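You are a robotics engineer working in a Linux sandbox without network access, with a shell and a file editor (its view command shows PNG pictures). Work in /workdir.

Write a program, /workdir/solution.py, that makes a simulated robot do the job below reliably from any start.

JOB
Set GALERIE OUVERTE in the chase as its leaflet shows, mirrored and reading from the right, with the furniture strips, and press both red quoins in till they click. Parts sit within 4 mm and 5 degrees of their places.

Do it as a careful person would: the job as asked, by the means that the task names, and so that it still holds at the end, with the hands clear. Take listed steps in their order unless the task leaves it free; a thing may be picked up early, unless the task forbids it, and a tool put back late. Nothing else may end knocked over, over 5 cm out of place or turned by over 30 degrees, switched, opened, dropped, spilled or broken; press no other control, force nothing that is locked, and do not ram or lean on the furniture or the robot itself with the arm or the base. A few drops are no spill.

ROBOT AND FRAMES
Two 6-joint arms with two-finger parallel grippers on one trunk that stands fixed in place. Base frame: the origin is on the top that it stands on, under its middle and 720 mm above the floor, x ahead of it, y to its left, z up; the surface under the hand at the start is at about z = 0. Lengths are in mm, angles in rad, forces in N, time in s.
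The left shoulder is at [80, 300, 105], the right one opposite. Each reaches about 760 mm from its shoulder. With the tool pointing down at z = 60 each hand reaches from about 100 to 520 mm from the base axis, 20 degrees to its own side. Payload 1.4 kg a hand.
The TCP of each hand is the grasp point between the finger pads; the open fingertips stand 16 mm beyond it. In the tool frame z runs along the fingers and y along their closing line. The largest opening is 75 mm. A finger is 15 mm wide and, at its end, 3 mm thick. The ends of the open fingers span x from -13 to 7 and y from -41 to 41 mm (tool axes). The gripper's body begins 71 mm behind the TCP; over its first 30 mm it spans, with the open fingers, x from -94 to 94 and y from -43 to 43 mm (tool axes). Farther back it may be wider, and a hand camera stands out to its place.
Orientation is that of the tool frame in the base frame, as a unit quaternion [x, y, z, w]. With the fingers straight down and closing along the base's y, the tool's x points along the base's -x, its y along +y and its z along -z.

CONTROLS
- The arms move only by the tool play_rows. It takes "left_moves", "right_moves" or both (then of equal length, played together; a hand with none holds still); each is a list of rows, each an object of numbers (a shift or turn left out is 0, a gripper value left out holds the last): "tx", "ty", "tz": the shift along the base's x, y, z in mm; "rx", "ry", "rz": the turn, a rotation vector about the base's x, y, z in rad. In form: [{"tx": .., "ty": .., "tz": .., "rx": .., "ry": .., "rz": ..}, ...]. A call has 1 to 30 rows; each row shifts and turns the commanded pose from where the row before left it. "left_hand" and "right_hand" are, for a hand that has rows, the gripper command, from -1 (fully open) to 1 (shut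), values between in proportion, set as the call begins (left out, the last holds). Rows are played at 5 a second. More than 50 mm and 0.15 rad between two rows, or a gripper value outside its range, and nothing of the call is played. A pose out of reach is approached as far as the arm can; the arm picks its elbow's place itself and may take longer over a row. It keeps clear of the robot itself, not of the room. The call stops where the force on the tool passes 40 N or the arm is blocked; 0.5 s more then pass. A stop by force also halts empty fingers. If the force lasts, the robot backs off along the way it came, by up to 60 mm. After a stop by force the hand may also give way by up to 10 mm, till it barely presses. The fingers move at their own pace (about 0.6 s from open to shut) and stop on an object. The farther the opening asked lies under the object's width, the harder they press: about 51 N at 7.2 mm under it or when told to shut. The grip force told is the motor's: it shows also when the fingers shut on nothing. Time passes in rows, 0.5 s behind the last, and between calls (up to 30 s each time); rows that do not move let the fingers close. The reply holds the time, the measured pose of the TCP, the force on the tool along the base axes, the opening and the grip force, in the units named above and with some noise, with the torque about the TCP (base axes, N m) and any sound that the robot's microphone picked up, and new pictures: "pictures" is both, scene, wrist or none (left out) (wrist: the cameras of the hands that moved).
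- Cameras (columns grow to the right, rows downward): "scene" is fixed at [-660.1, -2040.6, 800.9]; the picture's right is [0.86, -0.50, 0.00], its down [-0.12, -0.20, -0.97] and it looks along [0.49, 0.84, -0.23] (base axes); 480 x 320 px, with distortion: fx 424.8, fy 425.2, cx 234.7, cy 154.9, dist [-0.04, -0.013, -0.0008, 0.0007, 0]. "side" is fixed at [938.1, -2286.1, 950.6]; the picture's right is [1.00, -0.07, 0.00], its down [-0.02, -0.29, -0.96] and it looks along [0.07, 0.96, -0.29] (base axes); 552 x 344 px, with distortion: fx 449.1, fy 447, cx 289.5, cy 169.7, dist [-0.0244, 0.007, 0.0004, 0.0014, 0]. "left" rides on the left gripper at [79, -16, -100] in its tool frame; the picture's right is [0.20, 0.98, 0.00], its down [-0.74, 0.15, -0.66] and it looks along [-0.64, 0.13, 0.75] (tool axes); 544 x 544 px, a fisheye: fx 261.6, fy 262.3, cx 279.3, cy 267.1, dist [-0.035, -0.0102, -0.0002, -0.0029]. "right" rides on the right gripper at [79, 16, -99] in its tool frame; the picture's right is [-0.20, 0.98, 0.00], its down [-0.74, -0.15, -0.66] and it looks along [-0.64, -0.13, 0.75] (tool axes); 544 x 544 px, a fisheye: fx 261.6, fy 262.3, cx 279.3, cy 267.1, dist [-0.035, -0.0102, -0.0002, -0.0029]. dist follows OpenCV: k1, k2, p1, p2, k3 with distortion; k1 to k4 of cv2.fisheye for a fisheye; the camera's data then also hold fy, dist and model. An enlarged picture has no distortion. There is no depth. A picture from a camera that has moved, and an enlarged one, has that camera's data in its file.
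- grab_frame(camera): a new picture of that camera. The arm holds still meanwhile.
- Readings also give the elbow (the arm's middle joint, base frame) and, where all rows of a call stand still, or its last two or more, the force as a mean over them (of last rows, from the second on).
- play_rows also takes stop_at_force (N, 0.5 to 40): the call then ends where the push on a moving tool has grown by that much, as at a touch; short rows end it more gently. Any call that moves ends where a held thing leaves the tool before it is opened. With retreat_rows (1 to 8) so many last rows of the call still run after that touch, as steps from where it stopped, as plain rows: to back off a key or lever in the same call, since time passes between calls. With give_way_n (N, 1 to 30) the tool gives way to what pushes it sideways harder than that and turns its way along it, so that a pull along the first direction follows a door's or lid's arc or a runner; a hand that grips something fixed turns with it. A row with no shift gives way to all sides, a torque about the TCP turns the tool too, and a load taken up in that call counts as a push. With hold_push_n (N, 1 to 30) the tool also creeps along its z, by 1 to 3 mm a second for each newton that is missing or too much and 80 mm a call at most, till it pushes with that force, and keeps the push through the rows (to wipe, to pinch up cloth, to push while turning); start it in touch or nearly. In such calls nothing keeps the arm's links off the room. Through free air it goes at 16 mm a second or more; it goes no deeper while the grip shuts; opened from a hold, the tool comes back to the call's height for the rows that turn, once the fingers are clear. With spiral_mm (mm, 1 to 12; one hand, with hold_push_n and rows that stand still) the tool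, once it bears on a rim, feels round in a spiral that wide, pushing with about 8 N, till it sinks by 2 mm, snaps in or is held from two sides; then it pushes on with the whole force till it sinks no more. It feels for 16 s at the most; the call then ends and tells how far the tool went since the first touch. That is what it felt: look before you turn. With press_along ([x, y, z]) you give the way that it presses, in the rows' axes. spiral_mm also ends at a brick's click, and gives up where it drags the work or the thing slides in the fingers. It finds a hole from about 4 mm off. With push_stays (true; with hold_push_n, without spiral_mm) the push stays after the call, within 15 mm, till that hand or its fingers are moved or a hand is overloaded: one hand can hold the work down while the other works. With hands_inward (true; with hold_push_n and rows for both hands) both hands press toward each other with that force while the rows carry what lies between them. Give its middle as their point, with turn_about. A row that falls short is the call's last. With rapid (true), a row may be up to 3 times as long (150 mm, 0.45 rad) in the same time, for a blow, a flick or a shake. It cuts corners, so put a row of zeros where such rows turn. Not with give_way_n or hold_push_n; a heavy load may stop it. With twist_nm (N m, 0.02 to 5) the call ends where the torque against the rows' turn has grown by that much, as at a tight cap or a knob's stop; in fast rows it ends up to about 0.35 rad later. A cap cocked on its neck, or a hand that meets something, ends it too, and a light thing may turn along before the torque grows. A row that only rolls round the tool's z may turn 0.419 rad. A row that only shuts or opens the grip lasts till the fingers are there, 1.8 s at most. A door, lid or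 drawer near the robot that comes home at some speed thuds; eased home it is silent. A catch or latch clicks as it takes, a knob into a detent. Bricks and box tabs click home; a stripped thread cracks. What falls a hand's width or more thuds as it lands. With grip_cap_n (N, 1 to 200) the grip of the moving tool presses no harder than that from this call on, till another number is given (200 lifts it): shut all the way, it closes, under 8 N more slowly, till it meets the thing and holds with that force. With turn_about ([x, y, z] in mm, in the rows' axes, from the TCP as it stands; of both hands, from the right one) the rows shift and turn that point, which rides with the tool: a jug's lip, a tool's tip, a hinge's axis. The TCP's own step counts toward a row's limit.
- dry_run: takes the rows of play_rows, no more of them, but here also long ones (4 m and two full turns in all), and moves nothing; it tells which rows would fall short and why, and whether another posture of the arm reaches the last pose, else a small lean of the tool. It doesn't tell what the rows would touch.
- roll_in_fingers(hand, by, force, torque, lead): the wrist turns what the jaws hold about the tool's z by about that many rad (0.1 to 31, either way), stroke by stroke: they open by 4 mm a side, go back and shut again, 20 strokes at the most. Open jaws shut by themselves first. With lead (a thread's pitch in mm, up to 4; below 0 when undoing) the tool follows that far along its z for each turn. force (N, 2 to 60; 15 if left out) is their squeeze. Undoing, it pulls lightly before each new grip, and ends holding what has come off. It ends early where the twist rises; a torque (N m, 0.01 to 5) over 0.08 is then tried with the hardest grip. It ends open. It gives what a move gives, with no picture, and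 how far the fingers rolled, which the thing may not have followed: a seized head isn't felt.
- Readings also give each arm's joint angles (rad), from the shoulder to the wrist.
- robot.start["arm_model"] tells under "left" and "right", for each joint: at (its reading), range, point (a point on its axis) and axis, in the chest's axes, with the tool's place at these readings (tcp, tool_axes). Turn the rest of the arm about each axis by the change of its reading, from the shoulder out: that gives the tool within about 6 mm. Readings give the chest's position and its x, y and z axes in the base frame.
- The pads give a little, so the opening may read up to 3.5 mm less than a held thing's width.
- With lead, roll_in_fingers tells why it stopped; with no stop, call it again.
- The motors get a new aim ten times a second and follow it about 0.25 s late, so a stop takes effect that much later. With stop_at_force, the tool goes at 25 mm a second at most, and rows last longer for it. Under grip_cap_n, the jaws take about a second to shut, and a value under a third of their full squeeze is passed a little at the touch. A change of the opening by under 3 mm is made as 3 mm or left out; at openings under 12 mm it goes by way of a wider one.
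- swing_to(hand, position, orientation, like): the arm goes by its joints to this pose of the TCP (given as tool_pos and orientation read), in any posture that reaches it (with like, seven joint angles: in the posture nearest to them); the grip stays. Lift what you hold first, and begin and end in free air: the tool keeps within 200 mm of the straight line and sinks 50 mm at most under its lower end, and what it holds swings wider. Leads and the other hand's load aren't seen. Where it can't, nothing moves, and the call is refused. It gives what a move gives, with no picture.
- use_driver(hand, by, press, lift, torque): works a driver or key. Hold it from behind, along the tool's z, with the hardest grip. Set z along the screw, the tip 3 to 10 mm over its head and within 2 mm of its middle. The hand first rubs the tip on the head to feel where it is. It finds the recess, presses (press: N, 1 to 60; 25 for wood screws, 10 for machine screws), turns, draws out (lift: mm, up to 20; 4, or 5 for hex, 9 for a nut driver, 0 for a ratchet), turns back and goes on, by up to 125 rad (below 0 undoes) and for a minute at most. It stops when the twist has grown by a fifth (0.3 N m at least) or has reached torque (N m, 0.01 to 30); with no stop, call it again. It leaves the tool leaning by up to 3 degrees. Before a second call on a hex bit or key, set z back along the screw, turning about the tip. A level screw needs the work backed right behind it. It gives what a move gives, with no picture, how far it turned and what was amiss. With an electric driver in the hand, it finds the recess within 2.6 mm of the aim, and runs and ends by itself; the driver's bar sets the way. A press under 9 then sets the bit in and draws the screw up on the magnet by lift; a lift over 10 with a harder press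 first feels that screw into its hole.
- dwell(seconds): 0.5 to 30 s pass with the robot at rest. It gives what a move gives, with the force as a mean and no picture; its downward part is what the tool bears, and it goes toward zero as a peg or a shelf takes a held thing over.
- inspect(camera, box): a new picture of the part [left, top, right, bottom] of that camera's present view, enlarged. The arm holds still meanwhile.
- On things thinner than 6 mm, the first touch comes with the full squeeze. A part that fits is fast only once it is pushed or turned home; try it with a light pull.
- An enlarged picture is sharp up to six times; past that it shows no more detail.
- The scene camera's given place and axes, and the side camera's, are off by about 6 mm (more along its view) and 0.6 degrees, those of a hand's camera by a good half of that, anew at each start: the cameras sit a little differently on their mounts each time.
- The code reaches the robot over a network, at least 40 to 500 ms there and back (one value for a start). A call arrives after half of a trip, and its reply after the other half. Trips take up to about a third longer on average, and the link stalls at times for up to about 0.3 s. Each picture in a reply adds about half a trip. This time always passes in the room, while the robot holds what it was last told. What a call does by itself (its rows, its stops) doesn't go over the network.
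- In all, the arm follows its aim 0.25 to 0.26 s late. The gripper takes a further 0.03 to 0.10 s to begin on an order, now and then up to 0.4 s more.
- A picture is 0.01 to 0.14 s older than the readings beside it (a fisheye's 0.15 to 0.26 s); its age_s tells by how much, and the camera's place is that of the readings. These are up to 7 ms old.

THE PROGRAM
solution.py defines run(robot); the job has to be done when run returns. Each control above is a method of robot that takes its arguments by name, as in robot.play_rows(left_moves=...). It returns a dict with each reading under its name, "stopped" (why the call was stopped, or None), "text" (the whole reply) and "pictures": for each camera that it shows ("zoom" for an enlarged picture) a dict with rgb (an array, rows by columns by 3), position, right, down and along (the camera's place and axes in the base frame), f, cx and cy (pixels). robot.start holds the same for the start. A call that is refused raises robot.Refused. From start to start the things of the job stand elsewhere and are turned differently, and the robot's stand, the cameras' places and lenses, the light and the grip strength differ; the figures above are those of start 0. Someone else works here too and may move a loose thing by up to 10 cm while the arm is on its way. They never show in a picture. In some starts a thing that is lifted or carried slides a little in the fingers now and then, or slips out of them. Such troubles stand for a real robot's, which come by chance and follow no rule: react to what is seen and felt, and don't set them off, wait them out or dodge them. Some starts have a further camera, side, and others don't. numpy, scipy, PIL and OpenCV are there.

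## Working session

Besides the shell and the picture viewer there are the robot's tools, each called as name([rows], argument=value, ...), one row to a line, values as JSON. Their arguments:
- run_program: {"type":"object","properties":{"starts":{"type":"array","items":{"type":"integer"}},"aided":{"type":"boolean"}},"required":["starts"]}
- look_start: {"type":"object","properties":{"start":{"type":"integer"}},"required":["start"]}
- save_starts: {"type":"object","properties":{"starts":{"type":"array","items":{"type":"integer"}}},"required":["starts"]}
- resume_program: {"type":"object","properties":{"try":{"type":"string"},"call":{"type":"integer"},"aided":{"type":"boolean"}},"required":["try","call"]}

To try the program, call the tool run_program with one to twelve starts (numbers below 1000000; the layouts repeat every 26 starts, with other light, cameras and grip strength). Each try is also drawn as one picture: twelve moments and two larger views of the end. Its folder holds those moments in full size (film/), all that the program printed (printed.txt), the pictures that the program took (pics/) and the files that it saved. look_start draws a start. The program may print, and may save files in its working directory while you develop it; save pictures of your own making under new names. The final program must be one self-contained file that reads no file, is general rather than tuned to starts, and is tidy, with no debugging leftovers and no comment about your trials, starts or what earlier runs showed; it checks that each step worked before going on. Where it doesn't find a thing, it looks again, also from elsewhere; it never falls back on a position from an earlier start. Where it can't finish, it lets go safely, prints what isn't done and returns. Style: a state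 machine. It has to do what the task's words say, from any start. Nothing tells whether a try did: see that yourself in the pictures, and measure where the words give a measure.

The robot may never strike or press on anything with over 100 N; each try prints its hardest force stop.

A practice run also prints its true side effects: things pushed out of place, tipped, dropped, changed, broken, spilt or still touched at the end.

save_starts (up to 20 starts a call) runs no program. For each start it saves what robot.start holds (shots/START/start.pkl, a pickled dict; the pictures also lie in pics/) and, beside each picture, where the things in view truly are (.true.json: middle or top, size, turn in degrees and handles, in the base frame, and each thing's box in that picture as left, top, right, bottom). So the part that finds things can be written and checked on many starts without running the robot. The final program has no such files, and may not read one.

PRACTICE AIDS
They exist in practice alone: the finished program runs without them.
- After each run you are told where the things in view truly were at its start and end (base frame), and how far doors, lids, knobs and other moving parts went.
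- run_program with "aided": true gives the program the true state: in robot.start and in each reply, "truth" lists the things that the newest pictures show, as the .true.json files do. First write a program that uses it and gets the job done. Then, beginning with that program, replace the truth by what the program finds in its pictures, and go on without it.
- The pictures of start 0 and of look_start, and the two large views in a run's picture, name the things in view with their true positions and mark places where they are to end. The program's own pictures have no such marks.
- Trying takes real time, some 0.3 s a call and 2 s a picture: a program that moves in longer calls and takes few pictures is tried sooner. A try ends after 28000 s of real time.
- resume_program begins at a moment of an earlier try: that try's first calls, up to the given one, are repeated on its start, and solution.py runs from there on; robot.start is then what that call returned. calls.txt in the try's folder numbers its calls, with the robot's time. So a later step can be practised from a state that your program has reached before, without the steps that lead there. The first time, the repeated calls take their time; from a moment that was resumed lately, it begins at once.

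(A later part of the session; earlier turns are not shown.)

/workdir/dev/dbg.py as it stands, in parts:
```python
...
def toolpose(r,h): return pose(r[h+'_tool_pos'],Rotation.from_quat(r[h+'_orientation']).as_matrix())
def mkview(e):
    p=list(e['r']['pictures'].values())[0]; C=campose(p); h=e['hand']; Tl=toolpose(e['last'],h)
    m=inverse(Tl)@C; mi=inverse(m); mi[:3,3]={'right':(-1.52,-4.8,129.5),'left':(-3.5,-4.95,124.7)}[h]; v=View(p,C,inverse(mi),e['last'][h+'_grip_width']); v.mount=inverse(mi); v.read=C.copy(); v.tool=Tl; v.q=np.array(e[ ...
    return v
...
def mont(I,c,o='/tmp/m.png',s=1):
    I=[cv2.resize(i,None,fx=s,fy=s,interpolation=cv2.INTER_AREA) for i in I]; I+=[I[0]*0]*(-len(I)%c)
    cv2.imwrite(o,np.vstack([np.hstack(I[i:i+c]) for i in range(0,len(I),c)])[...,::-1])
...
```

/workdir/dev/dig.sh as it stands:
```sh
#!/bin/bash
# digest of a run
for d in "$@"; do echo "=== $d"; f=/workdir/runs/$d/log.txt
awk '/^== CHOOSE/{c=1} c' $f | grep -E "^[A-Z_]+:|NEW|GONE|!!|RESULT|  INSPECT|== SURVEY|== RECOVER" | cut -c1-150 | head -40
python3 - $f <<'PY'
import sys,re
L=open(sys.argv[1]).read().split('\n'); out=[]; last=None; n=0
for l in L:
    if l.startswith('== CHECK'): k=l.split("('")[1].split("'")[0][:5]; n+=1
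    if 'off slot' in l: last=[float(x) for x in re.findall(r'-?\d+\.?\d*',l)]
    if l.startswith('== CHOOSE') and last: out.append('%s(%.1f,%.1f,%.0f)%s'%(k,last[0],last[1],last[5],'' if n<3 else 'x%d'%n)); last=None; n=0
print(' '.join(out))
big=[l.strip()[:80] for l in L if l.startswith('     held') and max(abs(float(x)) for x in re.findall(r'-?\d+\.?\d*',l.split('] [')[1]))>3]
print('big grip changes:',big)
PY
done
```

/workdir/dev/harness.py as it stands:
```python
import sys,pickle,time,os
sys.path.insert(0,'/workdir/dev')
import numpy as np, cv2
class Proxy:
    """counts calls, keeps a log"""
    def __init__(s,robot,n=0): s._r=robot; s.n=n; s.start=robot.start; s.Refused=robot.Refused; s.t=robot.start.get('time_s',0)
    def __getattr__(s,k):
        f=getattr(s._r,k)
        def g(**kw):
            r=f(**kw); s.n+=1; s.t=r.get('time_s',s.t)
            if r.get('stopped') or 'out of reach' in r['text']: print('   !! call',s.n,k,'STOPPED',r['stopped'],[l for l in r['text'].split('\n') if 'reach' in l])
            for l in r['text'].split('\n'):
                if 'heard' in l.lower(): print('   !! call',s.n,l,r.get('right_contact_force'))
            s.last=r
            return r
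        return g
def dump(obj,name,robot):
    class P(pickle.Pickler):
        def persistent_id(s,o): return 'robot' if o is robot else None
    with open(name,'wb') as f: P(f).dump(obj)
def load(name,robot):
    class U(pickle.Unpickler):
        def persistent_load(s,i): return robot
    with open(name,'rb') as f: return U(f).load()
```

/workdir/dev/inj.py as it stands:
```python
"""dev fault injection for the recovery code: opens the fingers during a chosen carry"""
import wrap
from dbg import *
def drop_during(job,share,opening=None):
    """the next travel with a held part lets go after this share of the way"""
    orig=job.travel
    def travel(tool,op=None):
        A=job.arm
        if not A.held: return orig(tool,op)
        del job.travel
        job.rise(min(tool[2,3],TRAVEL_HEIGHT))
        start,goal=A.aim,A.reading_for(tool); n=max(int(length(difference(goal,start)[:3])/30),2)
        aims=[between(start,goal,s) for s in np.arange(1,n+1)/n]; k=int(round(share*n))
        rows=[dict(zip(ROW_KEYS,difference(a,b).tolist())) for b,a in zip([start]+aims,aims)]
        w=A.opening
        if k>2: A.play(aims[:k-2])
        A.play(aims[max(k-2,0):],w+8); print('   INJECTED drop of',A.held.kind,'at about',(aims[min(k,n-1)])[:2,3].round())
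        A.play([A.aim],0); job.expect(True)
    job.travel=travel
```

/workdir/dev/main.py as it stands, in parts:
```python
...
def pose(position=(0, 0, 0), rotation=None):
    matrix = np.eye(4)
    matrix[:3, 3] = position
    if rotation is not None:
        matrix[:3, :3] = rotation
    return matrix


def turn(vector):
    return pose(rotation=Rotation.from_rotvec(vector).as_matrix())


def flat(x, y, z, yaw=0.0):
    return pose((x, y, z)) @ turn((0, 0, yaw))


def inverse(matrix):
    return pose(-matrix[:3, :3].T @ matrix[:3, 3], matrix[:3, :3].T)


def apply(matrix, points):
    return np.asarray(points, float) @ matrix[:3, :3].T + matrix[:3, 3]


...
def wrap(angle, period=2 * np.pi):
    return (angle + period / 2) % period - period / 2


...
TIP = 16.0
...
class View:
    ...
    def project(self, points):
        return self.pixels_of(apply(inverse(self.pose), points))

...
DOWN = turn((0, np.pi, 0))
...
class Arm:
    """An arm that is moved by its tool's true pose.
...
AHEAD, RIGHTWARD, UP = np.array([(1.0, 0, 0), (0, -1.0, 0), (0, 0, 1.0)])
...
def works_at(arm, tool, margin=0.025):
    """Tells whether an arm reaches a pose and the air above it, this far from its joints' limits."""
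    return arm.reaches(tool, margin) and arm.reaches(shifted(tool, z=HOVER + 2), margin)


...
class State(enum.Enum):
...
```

```bash
cd /workdir; cat >> dev/inj.py <<'E'
def random_drops(p,seed=0):
    import random; rnd=random.Random(seed)
    def hook(job,state,robot):
        if not hasattr(hook,'r'): hook.r=random.Random(str(robot.start['left_tool_pos'])+str(seed))
        if state in(State.SET,State.PUT_ASIDE) and job.tries<4 and hook.r.random()<p: drop_during(job,hook.r.uniform(.05,1))
    return hook
E
cat > solution.py <<'E'
import sys
sys.path.insert(0,'/workdir/dev')
import wrap,inj
def run(robot): wrap.run(robot,hook=inj.random_drops(0.45))
E
sed -i 's/"^\[A-Z_\]+:|NEW/"^[A-Z_]+:|INJECTED|NEW/; s/|== SURVEY|== RECOVER"/|== SURVEY"/' dev/dig.sh; grep INJ dev/dig.sh
```

```text
awk '/^== CHOOSE/{c=1} c' $f | grep -E "^[A-Z_]+:|INJECTED|NEW|GONE|!!|RESULT|  INSPECT|== SURVEY" | cut -c1-150 | head -40
```

run_program(starts=[10,11,12,13])

```text
start 10: the program ran to its end; ended at 452 s after 261 calls; force stops 0; side effects: none; picture: runs/025_start10/film.png
truly, at the start (base frame, mm): iron chase middle [302.0, -146.0, 20.0], turned -90.0 degrees; letter g block middle [244.0, -377.0, 24.0], turned -93.0 degrees; letter a block middle [319.0, 219.0, 24.0], turned -90.0 degrees; letter l block middle [324.0, -376.0, 24.0], turned -87.0 degrees; letter e block middle [404.0, -375.0, 24.0], turned -91.0 degrees; letter r block middle [239.0, 218.0, 24.0], turned -88.0 degrees; letter i block middle [244.0, -437.0, 24.0], turned -92.0 degrees; letter e block middle [398.0, 285.0, 24.0], turned -89.0 degrees; long furniture strip middle [435.0, 65.0, 20.0], turned -90.0 degrees; letter o block middle [323.0, -316.0, 24.0], turned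 -92.0 degrees; letter u block middle [399.0, 220.0, 24.0], turned -89.0 degrees; letter v block middle [238.0, 283.0, 24.0], turned -93.0 degrees; letter e block middle [318.0, 284.0, 24.0], turned -90.0 degrees; letter r block middle [403.0, -315.0, 24.0], turned -87.0 degrees; letter t block middle [243.0, -317.0, 24.0], turned -91.0 degrees; letter e block middle [324.0, -436.0, 24.0], turned -88.0 degrees
truly, at the end (base frame, mm): iron chase middle [302.0, -146.0, 20.0], turned -90.0 degrees; letter g block middle [350.0, -215.0, 27.0], turned -90.0 degrees; letter a block middle [314.0, -79.0, 32.0], turned 23.0 degrees; letter l block middle [324.0, -376.0, 24.0], turned -87.0 degrees; letter e block middle [404.0, -375.0, 24.0], turned -91.0 degrees; letter r block middle [239.0, 218.0, 24.0], turned -88.0 degrees; letter i block middle [244.0, -437.0, 24.0], turned -92.0 degrees; letter e block middle [398.0, 285.0, 24.0], turned -89.0 degrees; long furniture strip middle [435.0, 65.0, 20.0], turned -90.0 degrees; letter o block middle [323.0, -316.0, 24.0], turned -92.0 degrees; letter u block middle [399.0, 220.0, 24.0], turned -89.0 degrees; letter v block middle [238.0, 283.0, 24.0], turned -93.0 degrees; letter e block middle [318.0, 284.0, 24.0], turned -90.0 degrees; letter r block middle [403.0, -315.0, 24.0], turned -87.0 degrees; letter t block middle [243.0, -317.0, 24.0], turned -91.0 degrees; letter e block middle [324.0, -436.0, 24.0], turned -88.0 degrees
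['part 3 (A) is not set', 'part 4 (L) is not set', 'part 5 (E) is not set'] t 452

start 11: the program ran to its end; ended at 607 s after 293 calls; force stops 0; side effects: none; picture: runs/025_start11/film.png
truly, at the start (base frame, mm): iron chase middle [292.0, -124.0, 20.0], turned -88.0 degrees; letter g block middle [239.0, -355.0, 24.0], turned -91.0 degrees; letter a block middle [302.0, 242.0, 24.0], turned -88.0 degrees; letter l block middle [319.0, -353.0, 24.0], turned -85.0 degrees; letter e block middle [399.0, -351.0, 24.0], turned -89.0 degrees; letter r block middle [222.0, 240.0, 24.0], turned -86.0 degrees; letter i block middle [241.0, -415.0, 24.0], turned -90.0 degrees; letter e block middle [380.0, 309.0, 24.0], turned -87.0 degrees; long furniture strip middle [421.0, 90.0, 20.0], turned -88.0 degrees; letter o block middle [317.0, -293.0, 24.0], turned -90.0 degrees; letter u block middle [382.0, 244.0, 24.0], turned -87.0 degrees; letter v block middle [220.0, 305.0, 24.0], turned -91.0 degrees; letter e block middle [300.0, 307.0, 24.0], turned -88.0 degrees; letter r block middle [397.0, -291.0, 24.0], turned -85.0 degrees; letter t block middle [237.0, -295.0, 24.0], turned -89.0 degrees; letter e block middle [321.0, -413.0, 24.0], turned -86.0 degrees
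truly, at the end (base frame, mm): iron chase middle [293.0, -124.0, 20.0], turned -89.0 degrees; letter g block middle [288.0, -268.0, 30.0], turned -75.0 degrees; letter a block middle [302.0, 242.0, 24.0], turned -88.0 degrees; letter l block middle [319.0, -353.0, 24.0], turned -85.0 degrees; letter e block middle [399.0, -351.0, 24.0], turned -89.0 degrees; letter r block middle [222.0, 240.0, 24.0], turned -86.0 degrees; letter i block middle [241.0, -415.0, 24.0], turned -90.0 degrees; letter e block middle [380.0, 309.0, 24.0], turned -87.0 degrees; long furniture strip middle [421.0, 90.0, 20.0], turned -88.0 degrees; letter o block middle [321.0, -297.0, 24.0], turned -86.0 degrees; letter u block middle [382.0, 244.0, 24.0], turned -87.0 degrees; letter v block middle [220.0, 305.0, 24.0], turned -91.0 degrees; letter e block middle [300.0, 307.0, 24.0], turned -88.0 degrees; letter r block middle [397.0, -291.0, 24.0], turned -85.0 degrees; letter t block middle [230.0, -297.0, 24.0], turned -86.0 degrees; letter e block middle [320.0, -415.0, 24.0], turned -91.0 degrees
['part 2 (G) is not set', 'part 3 (A) is not set', 'part 4 (L) is not set'] t 607

start 12: the program ran to its end; ended at 523 s after 256 calls; force stops 0; side effects: none; picture: runs/025_start12/film.png
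truly, at the start (base frame, mm): iron chase middle [276.0, -151.0, 20.0], turned -92.0 degrees; letter g block middle [208.0, -379.0, 24.0], turned -95.0 degrees; letter a block middle [308.0, 213.0, 24.0], turned -92.0 degrees; letter l block middle [288.0, -382.0, 24.0], turned -89.0 degrees; letter e block middle [368.0, -384.0, 24.0], turned -93.0 degrees; letter r block middle [228.0, 216.0, 24.0], turned -90.0 degrees; letter i block middle [206.0, -439.0, 24.0], turned -94.0 degrees; letter e block middle [390.0, 275.0, 24.0], turned -91.0 degrees; long furniture strip middle [417.0, 54.0, 20.0], turned -92.0 degrees; letter o block middle [290.0, -322.0, 24.0], turned -94.0 degrees; letter u block middle [387.0, 210.0, 24.0], turned -91.0 degrees; letter v block middle [230.0, 281.0, 24.0], turned -95.0 degrees; letter e block middle [310.0, 278.0, 24.0], turned -92.0 degrees; letter r block middle [370.0, -324.0, 24.0], turned -89.0 degrees; letter t block middle [210.0, -319.0, 24.0], turned -93.0 degrees; letter e block middle [286.0, -442.0, 24.0], turned -90.0 degrees
truly, at the end (base frame, mm): iron chase middle [276.0, -151.0, 20.0], turned -92.0 degrees; letter g block middle [321.0, -222.0, 27.0], turned -92.0 degrees; letter a block middle [322.0, -190.0, 27.0], turned -92.0 degrees; letter l block middle [294.0, -290.0, 25.0], turned -169.0 degrees; letter e block middle [368.0, -384.0, 24.0], turned -93.0 degrees; letter r block middle [228.0, 216.0, 24.0], turned -90.0 degrees; letter i block middle [206.0, -439.0, 24.0], turned -94.0 degrees; letter e block middle [390.0, 275.0, 24.0], turned -91.0 degrees; long furniture strip middle [417.0, 54.0, 20.0], turned -92.0 degrees; letter o block middle [290.0, -322.0, 24.0], turned -94.0 degrees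; letter u block middle [387.0, 210.0, 24.0], turned -91.0 degrees; letter v block middle [230.0, 281.0, 24.0], turned -95.0 degrees; letter e block middle [310.0, 278.0, 24.0], turned -92.0 degrees; letter r block middle [370.0, -324.0, 24.0], turned -89.0 degrees; letter t block middle [210.0, -319.0, 24.0], turned -93.0 degrees; letter e block middle [286.0, -442.0, 24.0], turned -90.0 degrees
['part 4 (L) is not set', 'part 5 (E) is not set', 'part 6 (R) is not set'] t 522

start 13: the program ran to its end; ended at 454 s after 245 calls; force stops 0; side effects: none; picture: runs/025_start13/film.png
truly, at the start (base frame, mm): iron chase middle [297.0, -119.0, 20.0], turned -88.0 degrees; letter g block middle [243.0, -351.0, 24.0], turned -91.0 degrees; letter a block middle [306.0, 246.0, 24.0], turned -88.0 degrees; letter l block middle [323.0, -349.0, 24.0], turned -85.0 degrees; letter e block middle [403.0, -346.0, 24.0], turned -89.0 degrees; letter r block middle [226.0, 244.0, 24.0], turned -86.0 degrees; letter i block middle [245.0, -411.0, 24.0], turned -90.0 degrees; letter e block middle [384.0, 313.0, 24.0], turned -87.0 degrees; long furniture strip middle [425.0, 94.0, 20.0], turned -88.0 degrees; letter o block middle [321.0, -289.0, 24.0], turned -90.0 degrees; letter u block middle [386.0, 248.0, 24.0], turned -87.0 degrees; letter v block middle [224.0, 309.0, 24.0], turned -91.0 degrees; letter e block middle [304.0, 311.0, 24.0], turned -88.0 degrees; letter r block middle [401.0, -287.0, 24.0], turned -85.0 degrees; letter t block middle [241.0, -291.0, 24.0], turned -89.0 degrees; letter e block middle [325.0, -409.0, 24.0], turned -86.0 degrees
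truly, at the end (base frame, mm): iron chase middle [297.0, -120.0, 20.0], turned -88.0 degrees; letter g block middle [346.0, -188.0, 27.0], turned -88.0 degrees; letter a block middle [313.0, -42.0, 32.0], turned 25.0 degrees; letter l block middle [323.0, -349.0, 24.0], turned -85.0 degrees; letter e block middle [403.0, -346.0, 24.0], turned -89.0 degrees; letter r block middle [226.0, 244.0, 24.0], turned -86.0 degrees; letter i block middle [245.0, -411.0, 24.0], turned -90.0 degrees; letter e block middle [384.0, 313.0, 24.0], turned -87.0 degrees; long furniture strip middle [425.0, 94.0, 20.0], turned -88.0 degrees; letter o block middle [321.0, -289.0, 24.0], turned -90.0 degrees; letter u block middle [386.0, 248.0, 24.0], turned -87.0 degrees; letter v block middle [224.0, 309.0, 24.0], turned -91.0 degrees; letter e block middle [304.0, 311.0, 24.0], turned -88.0 degrees; letter r block middle [401.0, -287.0, 24.0], turned -85.0 degrees; letter t block middle [241.0, -291.0, 24.0], turned -89.0 degrees; letter e block middle [325.0, -409.0, 24.0], turned -86.0 degrees
['part 3 (A) is not set', 'part 4 (L) is not set', 'part 5 (E) is not set'] t 454
```

```bash
cd /workdir; dev/dig.sh 025_start1{0,1,2,3} | grep -v "^== SURVEY" | cut -c1-130; cd runs; python3 - <<'E'
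import cv2,numpy as np,re
I=[]
for s in (10,11,12,13):
    T=open('025_start%d/log.txt'%s).read(); T=T[T.rfind('INJECTED'):]
    cs=re.findall(r'look c(\d+)',T)
    for c in cs[:1]+cs[5:6]: I.append(cv2.resize(cv2.imread('025_start%d/v%03d.jpg'%(s,int(c)))[330:],None,fx=.75,fy=.75,interpolation=cv2.INTER_AREA))
cv2.imwrite('/tmp/m.png',np.vstack([np.hstack(I[i:i+2]) for i in range(0,8,2)]))
E
```

```text
=== 025_start10
     NEW short strip [485. 185.  12.] 0
PUT_ASIDE: row 1 steps farther than a row can; nothing moved
PUT_ASIDE: row 1 steps farther than a row can; nothing moved
   INJECTED drop of A at about [322. -75.]
SET: the A has slipped out of the fingers
     NEW A [306.   8.  12.] -28
   INJECTED drop of A at about [311. -49.]
SET: the A has slipped out of the fingers
     NEW A [305.   8.  12.] -26
   INJECTED drop of A at about [ 331. -142.]
SET: the A has slipped out of the fingers
RESULT ['part 3 (A) is not set', 'part 4 (L) is not set', 'part 5 (E) is not set', 'part 6 (R) is not set', 'part 7 (I) is not set
short(-0.1,0.2,0)x3 G(0.7,0.4,-0)
big grip changes: []
=== 025_start11
     NEW quoin [ 469. -291.   12.] 1
     NEW short strip [471. 209.  12.] 1
PUT_ASIDE: row 1 steps farther than a row can; nothing moved
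   INJECTED drop of short strip at about [ 309. -111.]
SET: the short strip has slipped out of the fingers
     NEW short strip [321. -11.  19.] -94
PICK: the short strip is not where it was
SET: the short strip has slid in the fingers
   INJECTED drop of G at about [ 336. -187.]
SET: the G has slipped out of the fingers
     NEW G [ 277. -281.   12.] 7
PICK: the G is not where it was
     NEW G [ 282. -276.   19.] 2
   INJECTED drop of G at about [ 336. -186.]
SET: the G has slipped out of the fingers
     NEW G [ 286. -270.   14.] 14
     GONE G [ 286. -270.   14.] [103.25   0.19   0.19]
PICK: the G is not where it was
     NEW G [ 285. -270.   14.] 14
     GONE G [ 285. -270.   14.] [110.25   0.21   0.2 ]
PICK: the G is not where it was
     NEW G [ 285. -270.   14.] 14
     GONE G [ 285. -270.   14.] [115.25   0.23   0.2 ]
PICK: the G is not where it was
     NEW G [ 285. -270.   14.] 14
     GONE G [ 285. -270.   14.] [103.     0.19   0.19]
PICK: the G is not where it was
     NEW G [ 285. -270.   14.] 14
     GONE G [ 285. -270.   14.] [102.75   0.2    0.18]
PICK: the G is not where it was
     NEW G [ 285. -271.   14.] 14
short(0.1,0.2,0)
big grip changes: ['held short strip [92.68  0.93  0.93] [ 3.3 -1.  -5.3 -0.3  6.3  0.5]', 'held G [63.    0.86  0.84] [ -2.   -1.
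=== 025_start12
     NEW quoin [ 445. -323.   12.] -2
     NEW short strip [473. 176.  12.] -2
   INJECTED drop of A at about [291.  43.]
PUT_ASIDE: the A has slipped out of the fingers
     NEW A [302. 115.  12.] -27
PUT_ASIDE: row 1 steps farther than a row can; nothing moved
   INJECTED drop of L at about [ 311. -223.]
SET: the L has slipped out of the fingers
     GONE O [ 294. -318.   12.] [33.17  0.38  0.34]
     NEW O [ 294. -319.   12.] -4
RESULT ['part 4 (L) is not set', 'part 5 (E) is not set', 'part 6 (R) is not set', 'part 7 (I) is not set', 'part 8 (E) is not set
short(-1.7,0.2,0) G(0.0,-0.3,-0) A(0.1,0.5,0)
big grip changes: []
=== 025_start13
     NEW quoin [ 474. -291.   12.] 1
     NEW R [ 403. -293.   12.] 4
     GONE A [307. 240.  12.] [113.51   0.     0.  ]
     NEW short strip [473. 209.  12.] 2
     NEW A [254. 164.  12.] 3
   INJECTED drop of A at about [286.  74.]
PUT_ASIDE: the A has slipped out of the fingers
     NEW A [256. 161.  12.] 2
   INJECTED drop of A at about [309. -12.]
SET: the A has slipped out of the fingers
     NEW A [300.  43.  13.] 3
   INJECTED drop of A at about [ 329. -114.]
SET: the A has slipped out of the fingers
RESULT ['part 3 (A) is not set', 'part 4 (L) is not set', 'part 5 (E) is not set', 'part 6 (R) is not set', 'part 7 (I) is not set
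short(-0.3,0.2,0) G(0.1,-0.3,-0)
big grip changes: []
```

View /tmp/m.png

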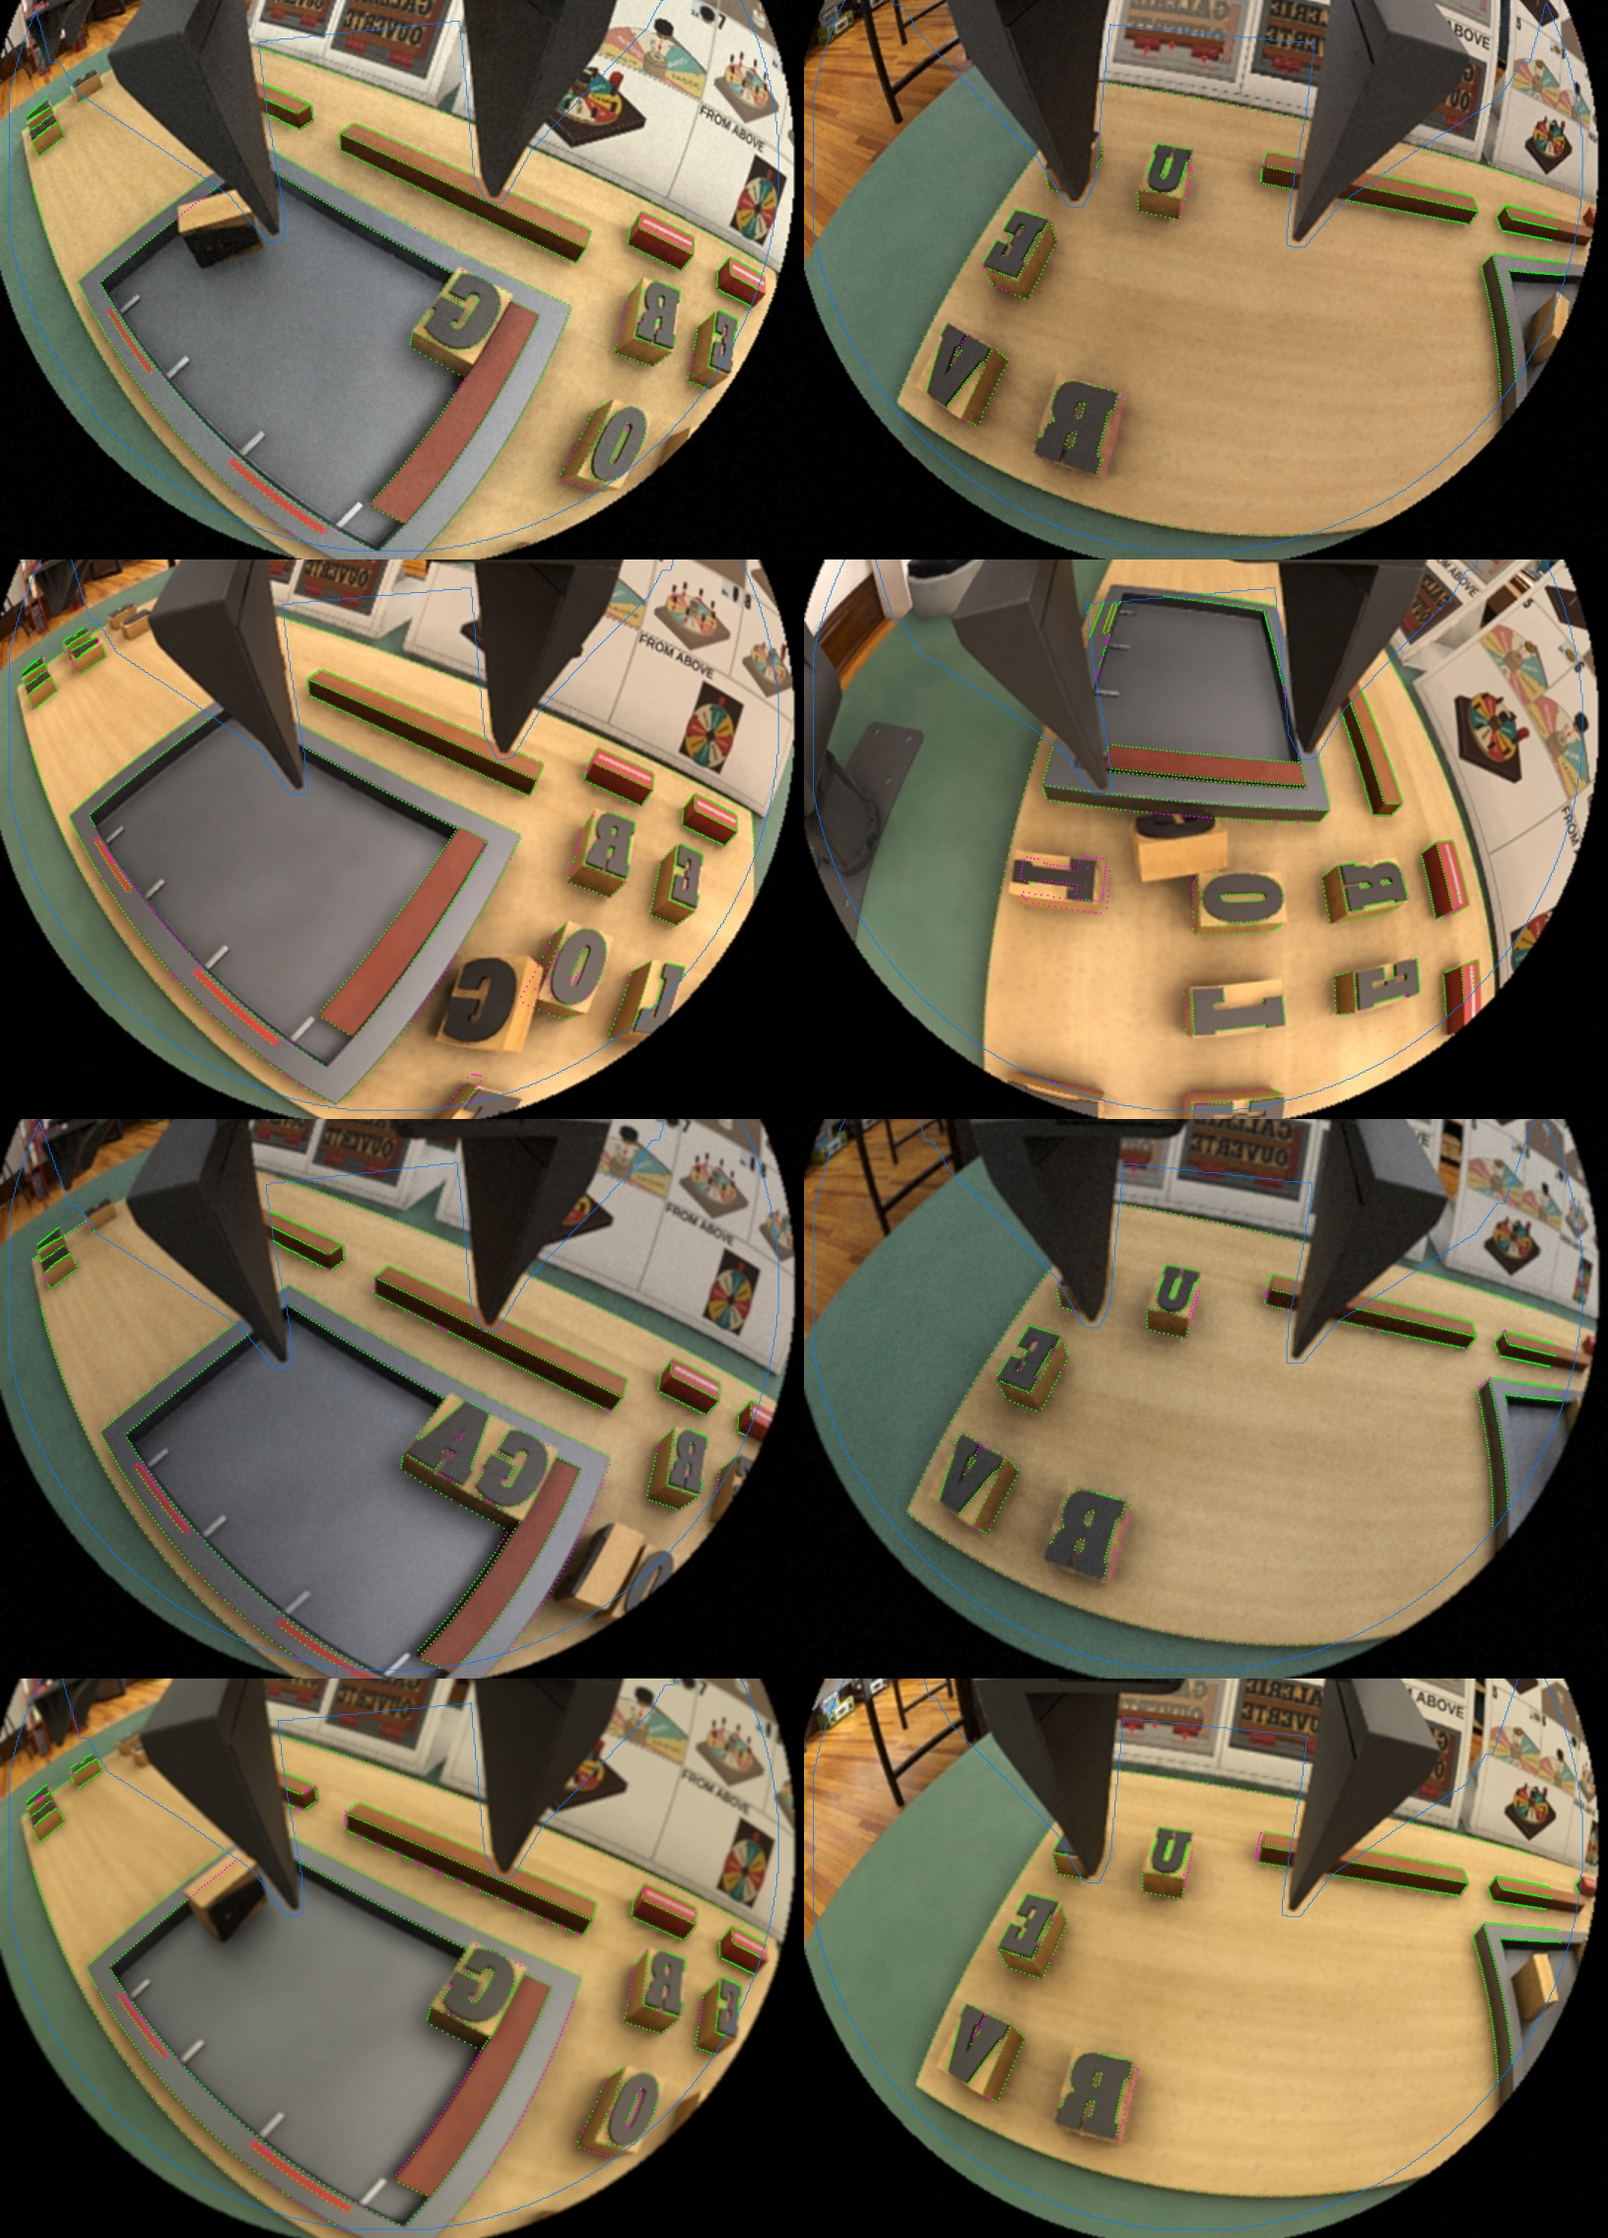

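```bash
cd /workdir
cd dev; cat > /tmp/k.py <<'E'
from dbg import *
L=pickle.load(open('../runs/009_start0/log.pkl','rb'))
print([ (e['tag']) for e in L if 'tag' in e and e.get('tag')][-30:]) if isinstance(L[0],dict) and 'tag' in L[0] else print(L[0].keys())
E
cp /tmp/k.py k.py; python3 k.py; cat > k2.py <<'E'
from dbg import *
class R: start=pickle.load(open('/workdir/shots/0/start.pkl','rb'))
A=Arm(R,'right'); print(A.limits)
for x,y in ((250,-330),(380,-330),(300,-120),(250,50),(330,50),(230,-200)):
    out=np.arctan2(y+300,x-60)
    for lean in (.6,.8,1.0):
        row=[]
        for d in range(0,360,30):   # direction in which the tips point, from outward
            s=''
            for sign in(1,-1):   # + : camera up
                yaw=wrap(out+np.radians(d)+(np.pi if sign>0 else 0))
                T=flat(x,y,22,yaw)@turn((0,sign*lean,0))@pose(TIP*UP)@DOWN
                cam=apply(T,(79,0,-100))[2]; s+=('U' if cam>110 else 'D') if works_at(A,T) else '.'
            row.append(s)
        print((x,y),lean,' '.join(row))
E
python3 k2.py
```

```text
['call', 'go', 'go', 'go', 'go', 'fing_fish', 'fing', 'go', 'fing_fish', 'fing', 'go', 'fing_fish', 'fing', 'go', 'fing_fish', 'fing', 'go', 'go', 'go', 'open1', 'go', 'open0.5', 'go', 'open0', 'go', 'open-0.3', 'go', 'open-0.6', 'go', 'open-1']
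[[-2.58  3.02]
 [-1.54  2.06]
 [ 0.03  3.05]
 [-1.54  1.54]
 [ 0.03  3.11]
 [-2.06  2.06]]
(250, -330) 0.6 .D UD UD UD U. U. .. U. U. UD UD UD
(250, -330) 0.8 .D UD UD U. U. .. .. .. U. U. UD UD
(250, -330) 1.0 .D UD UD U. .. .. .. .. .. U. UD UD
(380, -330) 0.6 .D .D UD UD .. .. .. .. .. UD UD .D
(380, -330) 0.8 .D .D UD UD .. .. .. .. .. UD UD .D
(380, -330) 1.0 .D .D UD U. .. .. .. .. .. U. UD .D
(300, -120) 0.6 .D .D UD UD .. .. .. .. .. UD UD .D
(300, -120) 0.8 .D .D UD UD .. .. .. .. .. UD UD .D
(300, -120) 1.0 .D .D UD U. .. .. .. .. .. U. UD .D
(250, 50) 0.6 .D .D UD UD .. .. .. .. .. UD .D .D
(250, 50) 0.8 .D .D UD UD .. .. .. .. .. UD .D .D
(250, 50) 1.0 .D .D UD .. .. .. .. .. .. .. .D .D
(330, 50) 0.6 .D .D UD UD .. .. .. .. .. UD UD .D
(330, 50) 0.8 .D .D UD .. .. .. .. .. .. .. UD .D
(330, 50) 1.0 .D .D UD .. .. .. .. .. .. .. UD .D
(230, -200) 0.6 .D UD UD UD U. U. .. U. U. UD UD .D
(230, -200) 0.8 .D UD UD U. U. .. .. .. U. U. UD .D
(230, -200) 1.0 .D UD UD U. .. .. .. .. .. U. UD .D
```

```bash
cd /workdir/dev; cat > k.py <<'E'
from dbg import *
L=pickle.load(open('../runs/009_start0/log.pkl','rb')); I=[]
for e in L:
    if e.get('tag')=='fing_fish':
        v=mkview(e); T=toolpose(e['last'],'right'); im=cv2.resize(v.picture['rgb'],None,fx=2,fy=2,interpolation=cv2.INTER_CUBIC).copy()
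        def line(P,c):
            px=v.project(apply(T,np.concatenate([np.linspace(a,b,8) for a,b in zip(P,P[1:])])))*2
            cv2.polylines(im,[np.int32(px)],False,c,1)
        for y in(-43,43): line(np.array([(-94,y,-71),(94,y,-71),(94,y,-101),(-94,y,-101),(-94,y,-71)],float),(255,0,0))
        line(np.array([(0,0,16),(0,0,-100),(79,16,-99)],float),(0,255,0))
        print(apply(inverse(T),v.eye).round()); I.append(im)
mont(I[:4],2,s=.8)
E
python3 k.py
```

```text
[ 16. 275. -53.]
[-275.   22.  -53.]
[-275.   21.  -52.]
[ 16. 274. -53.]
```

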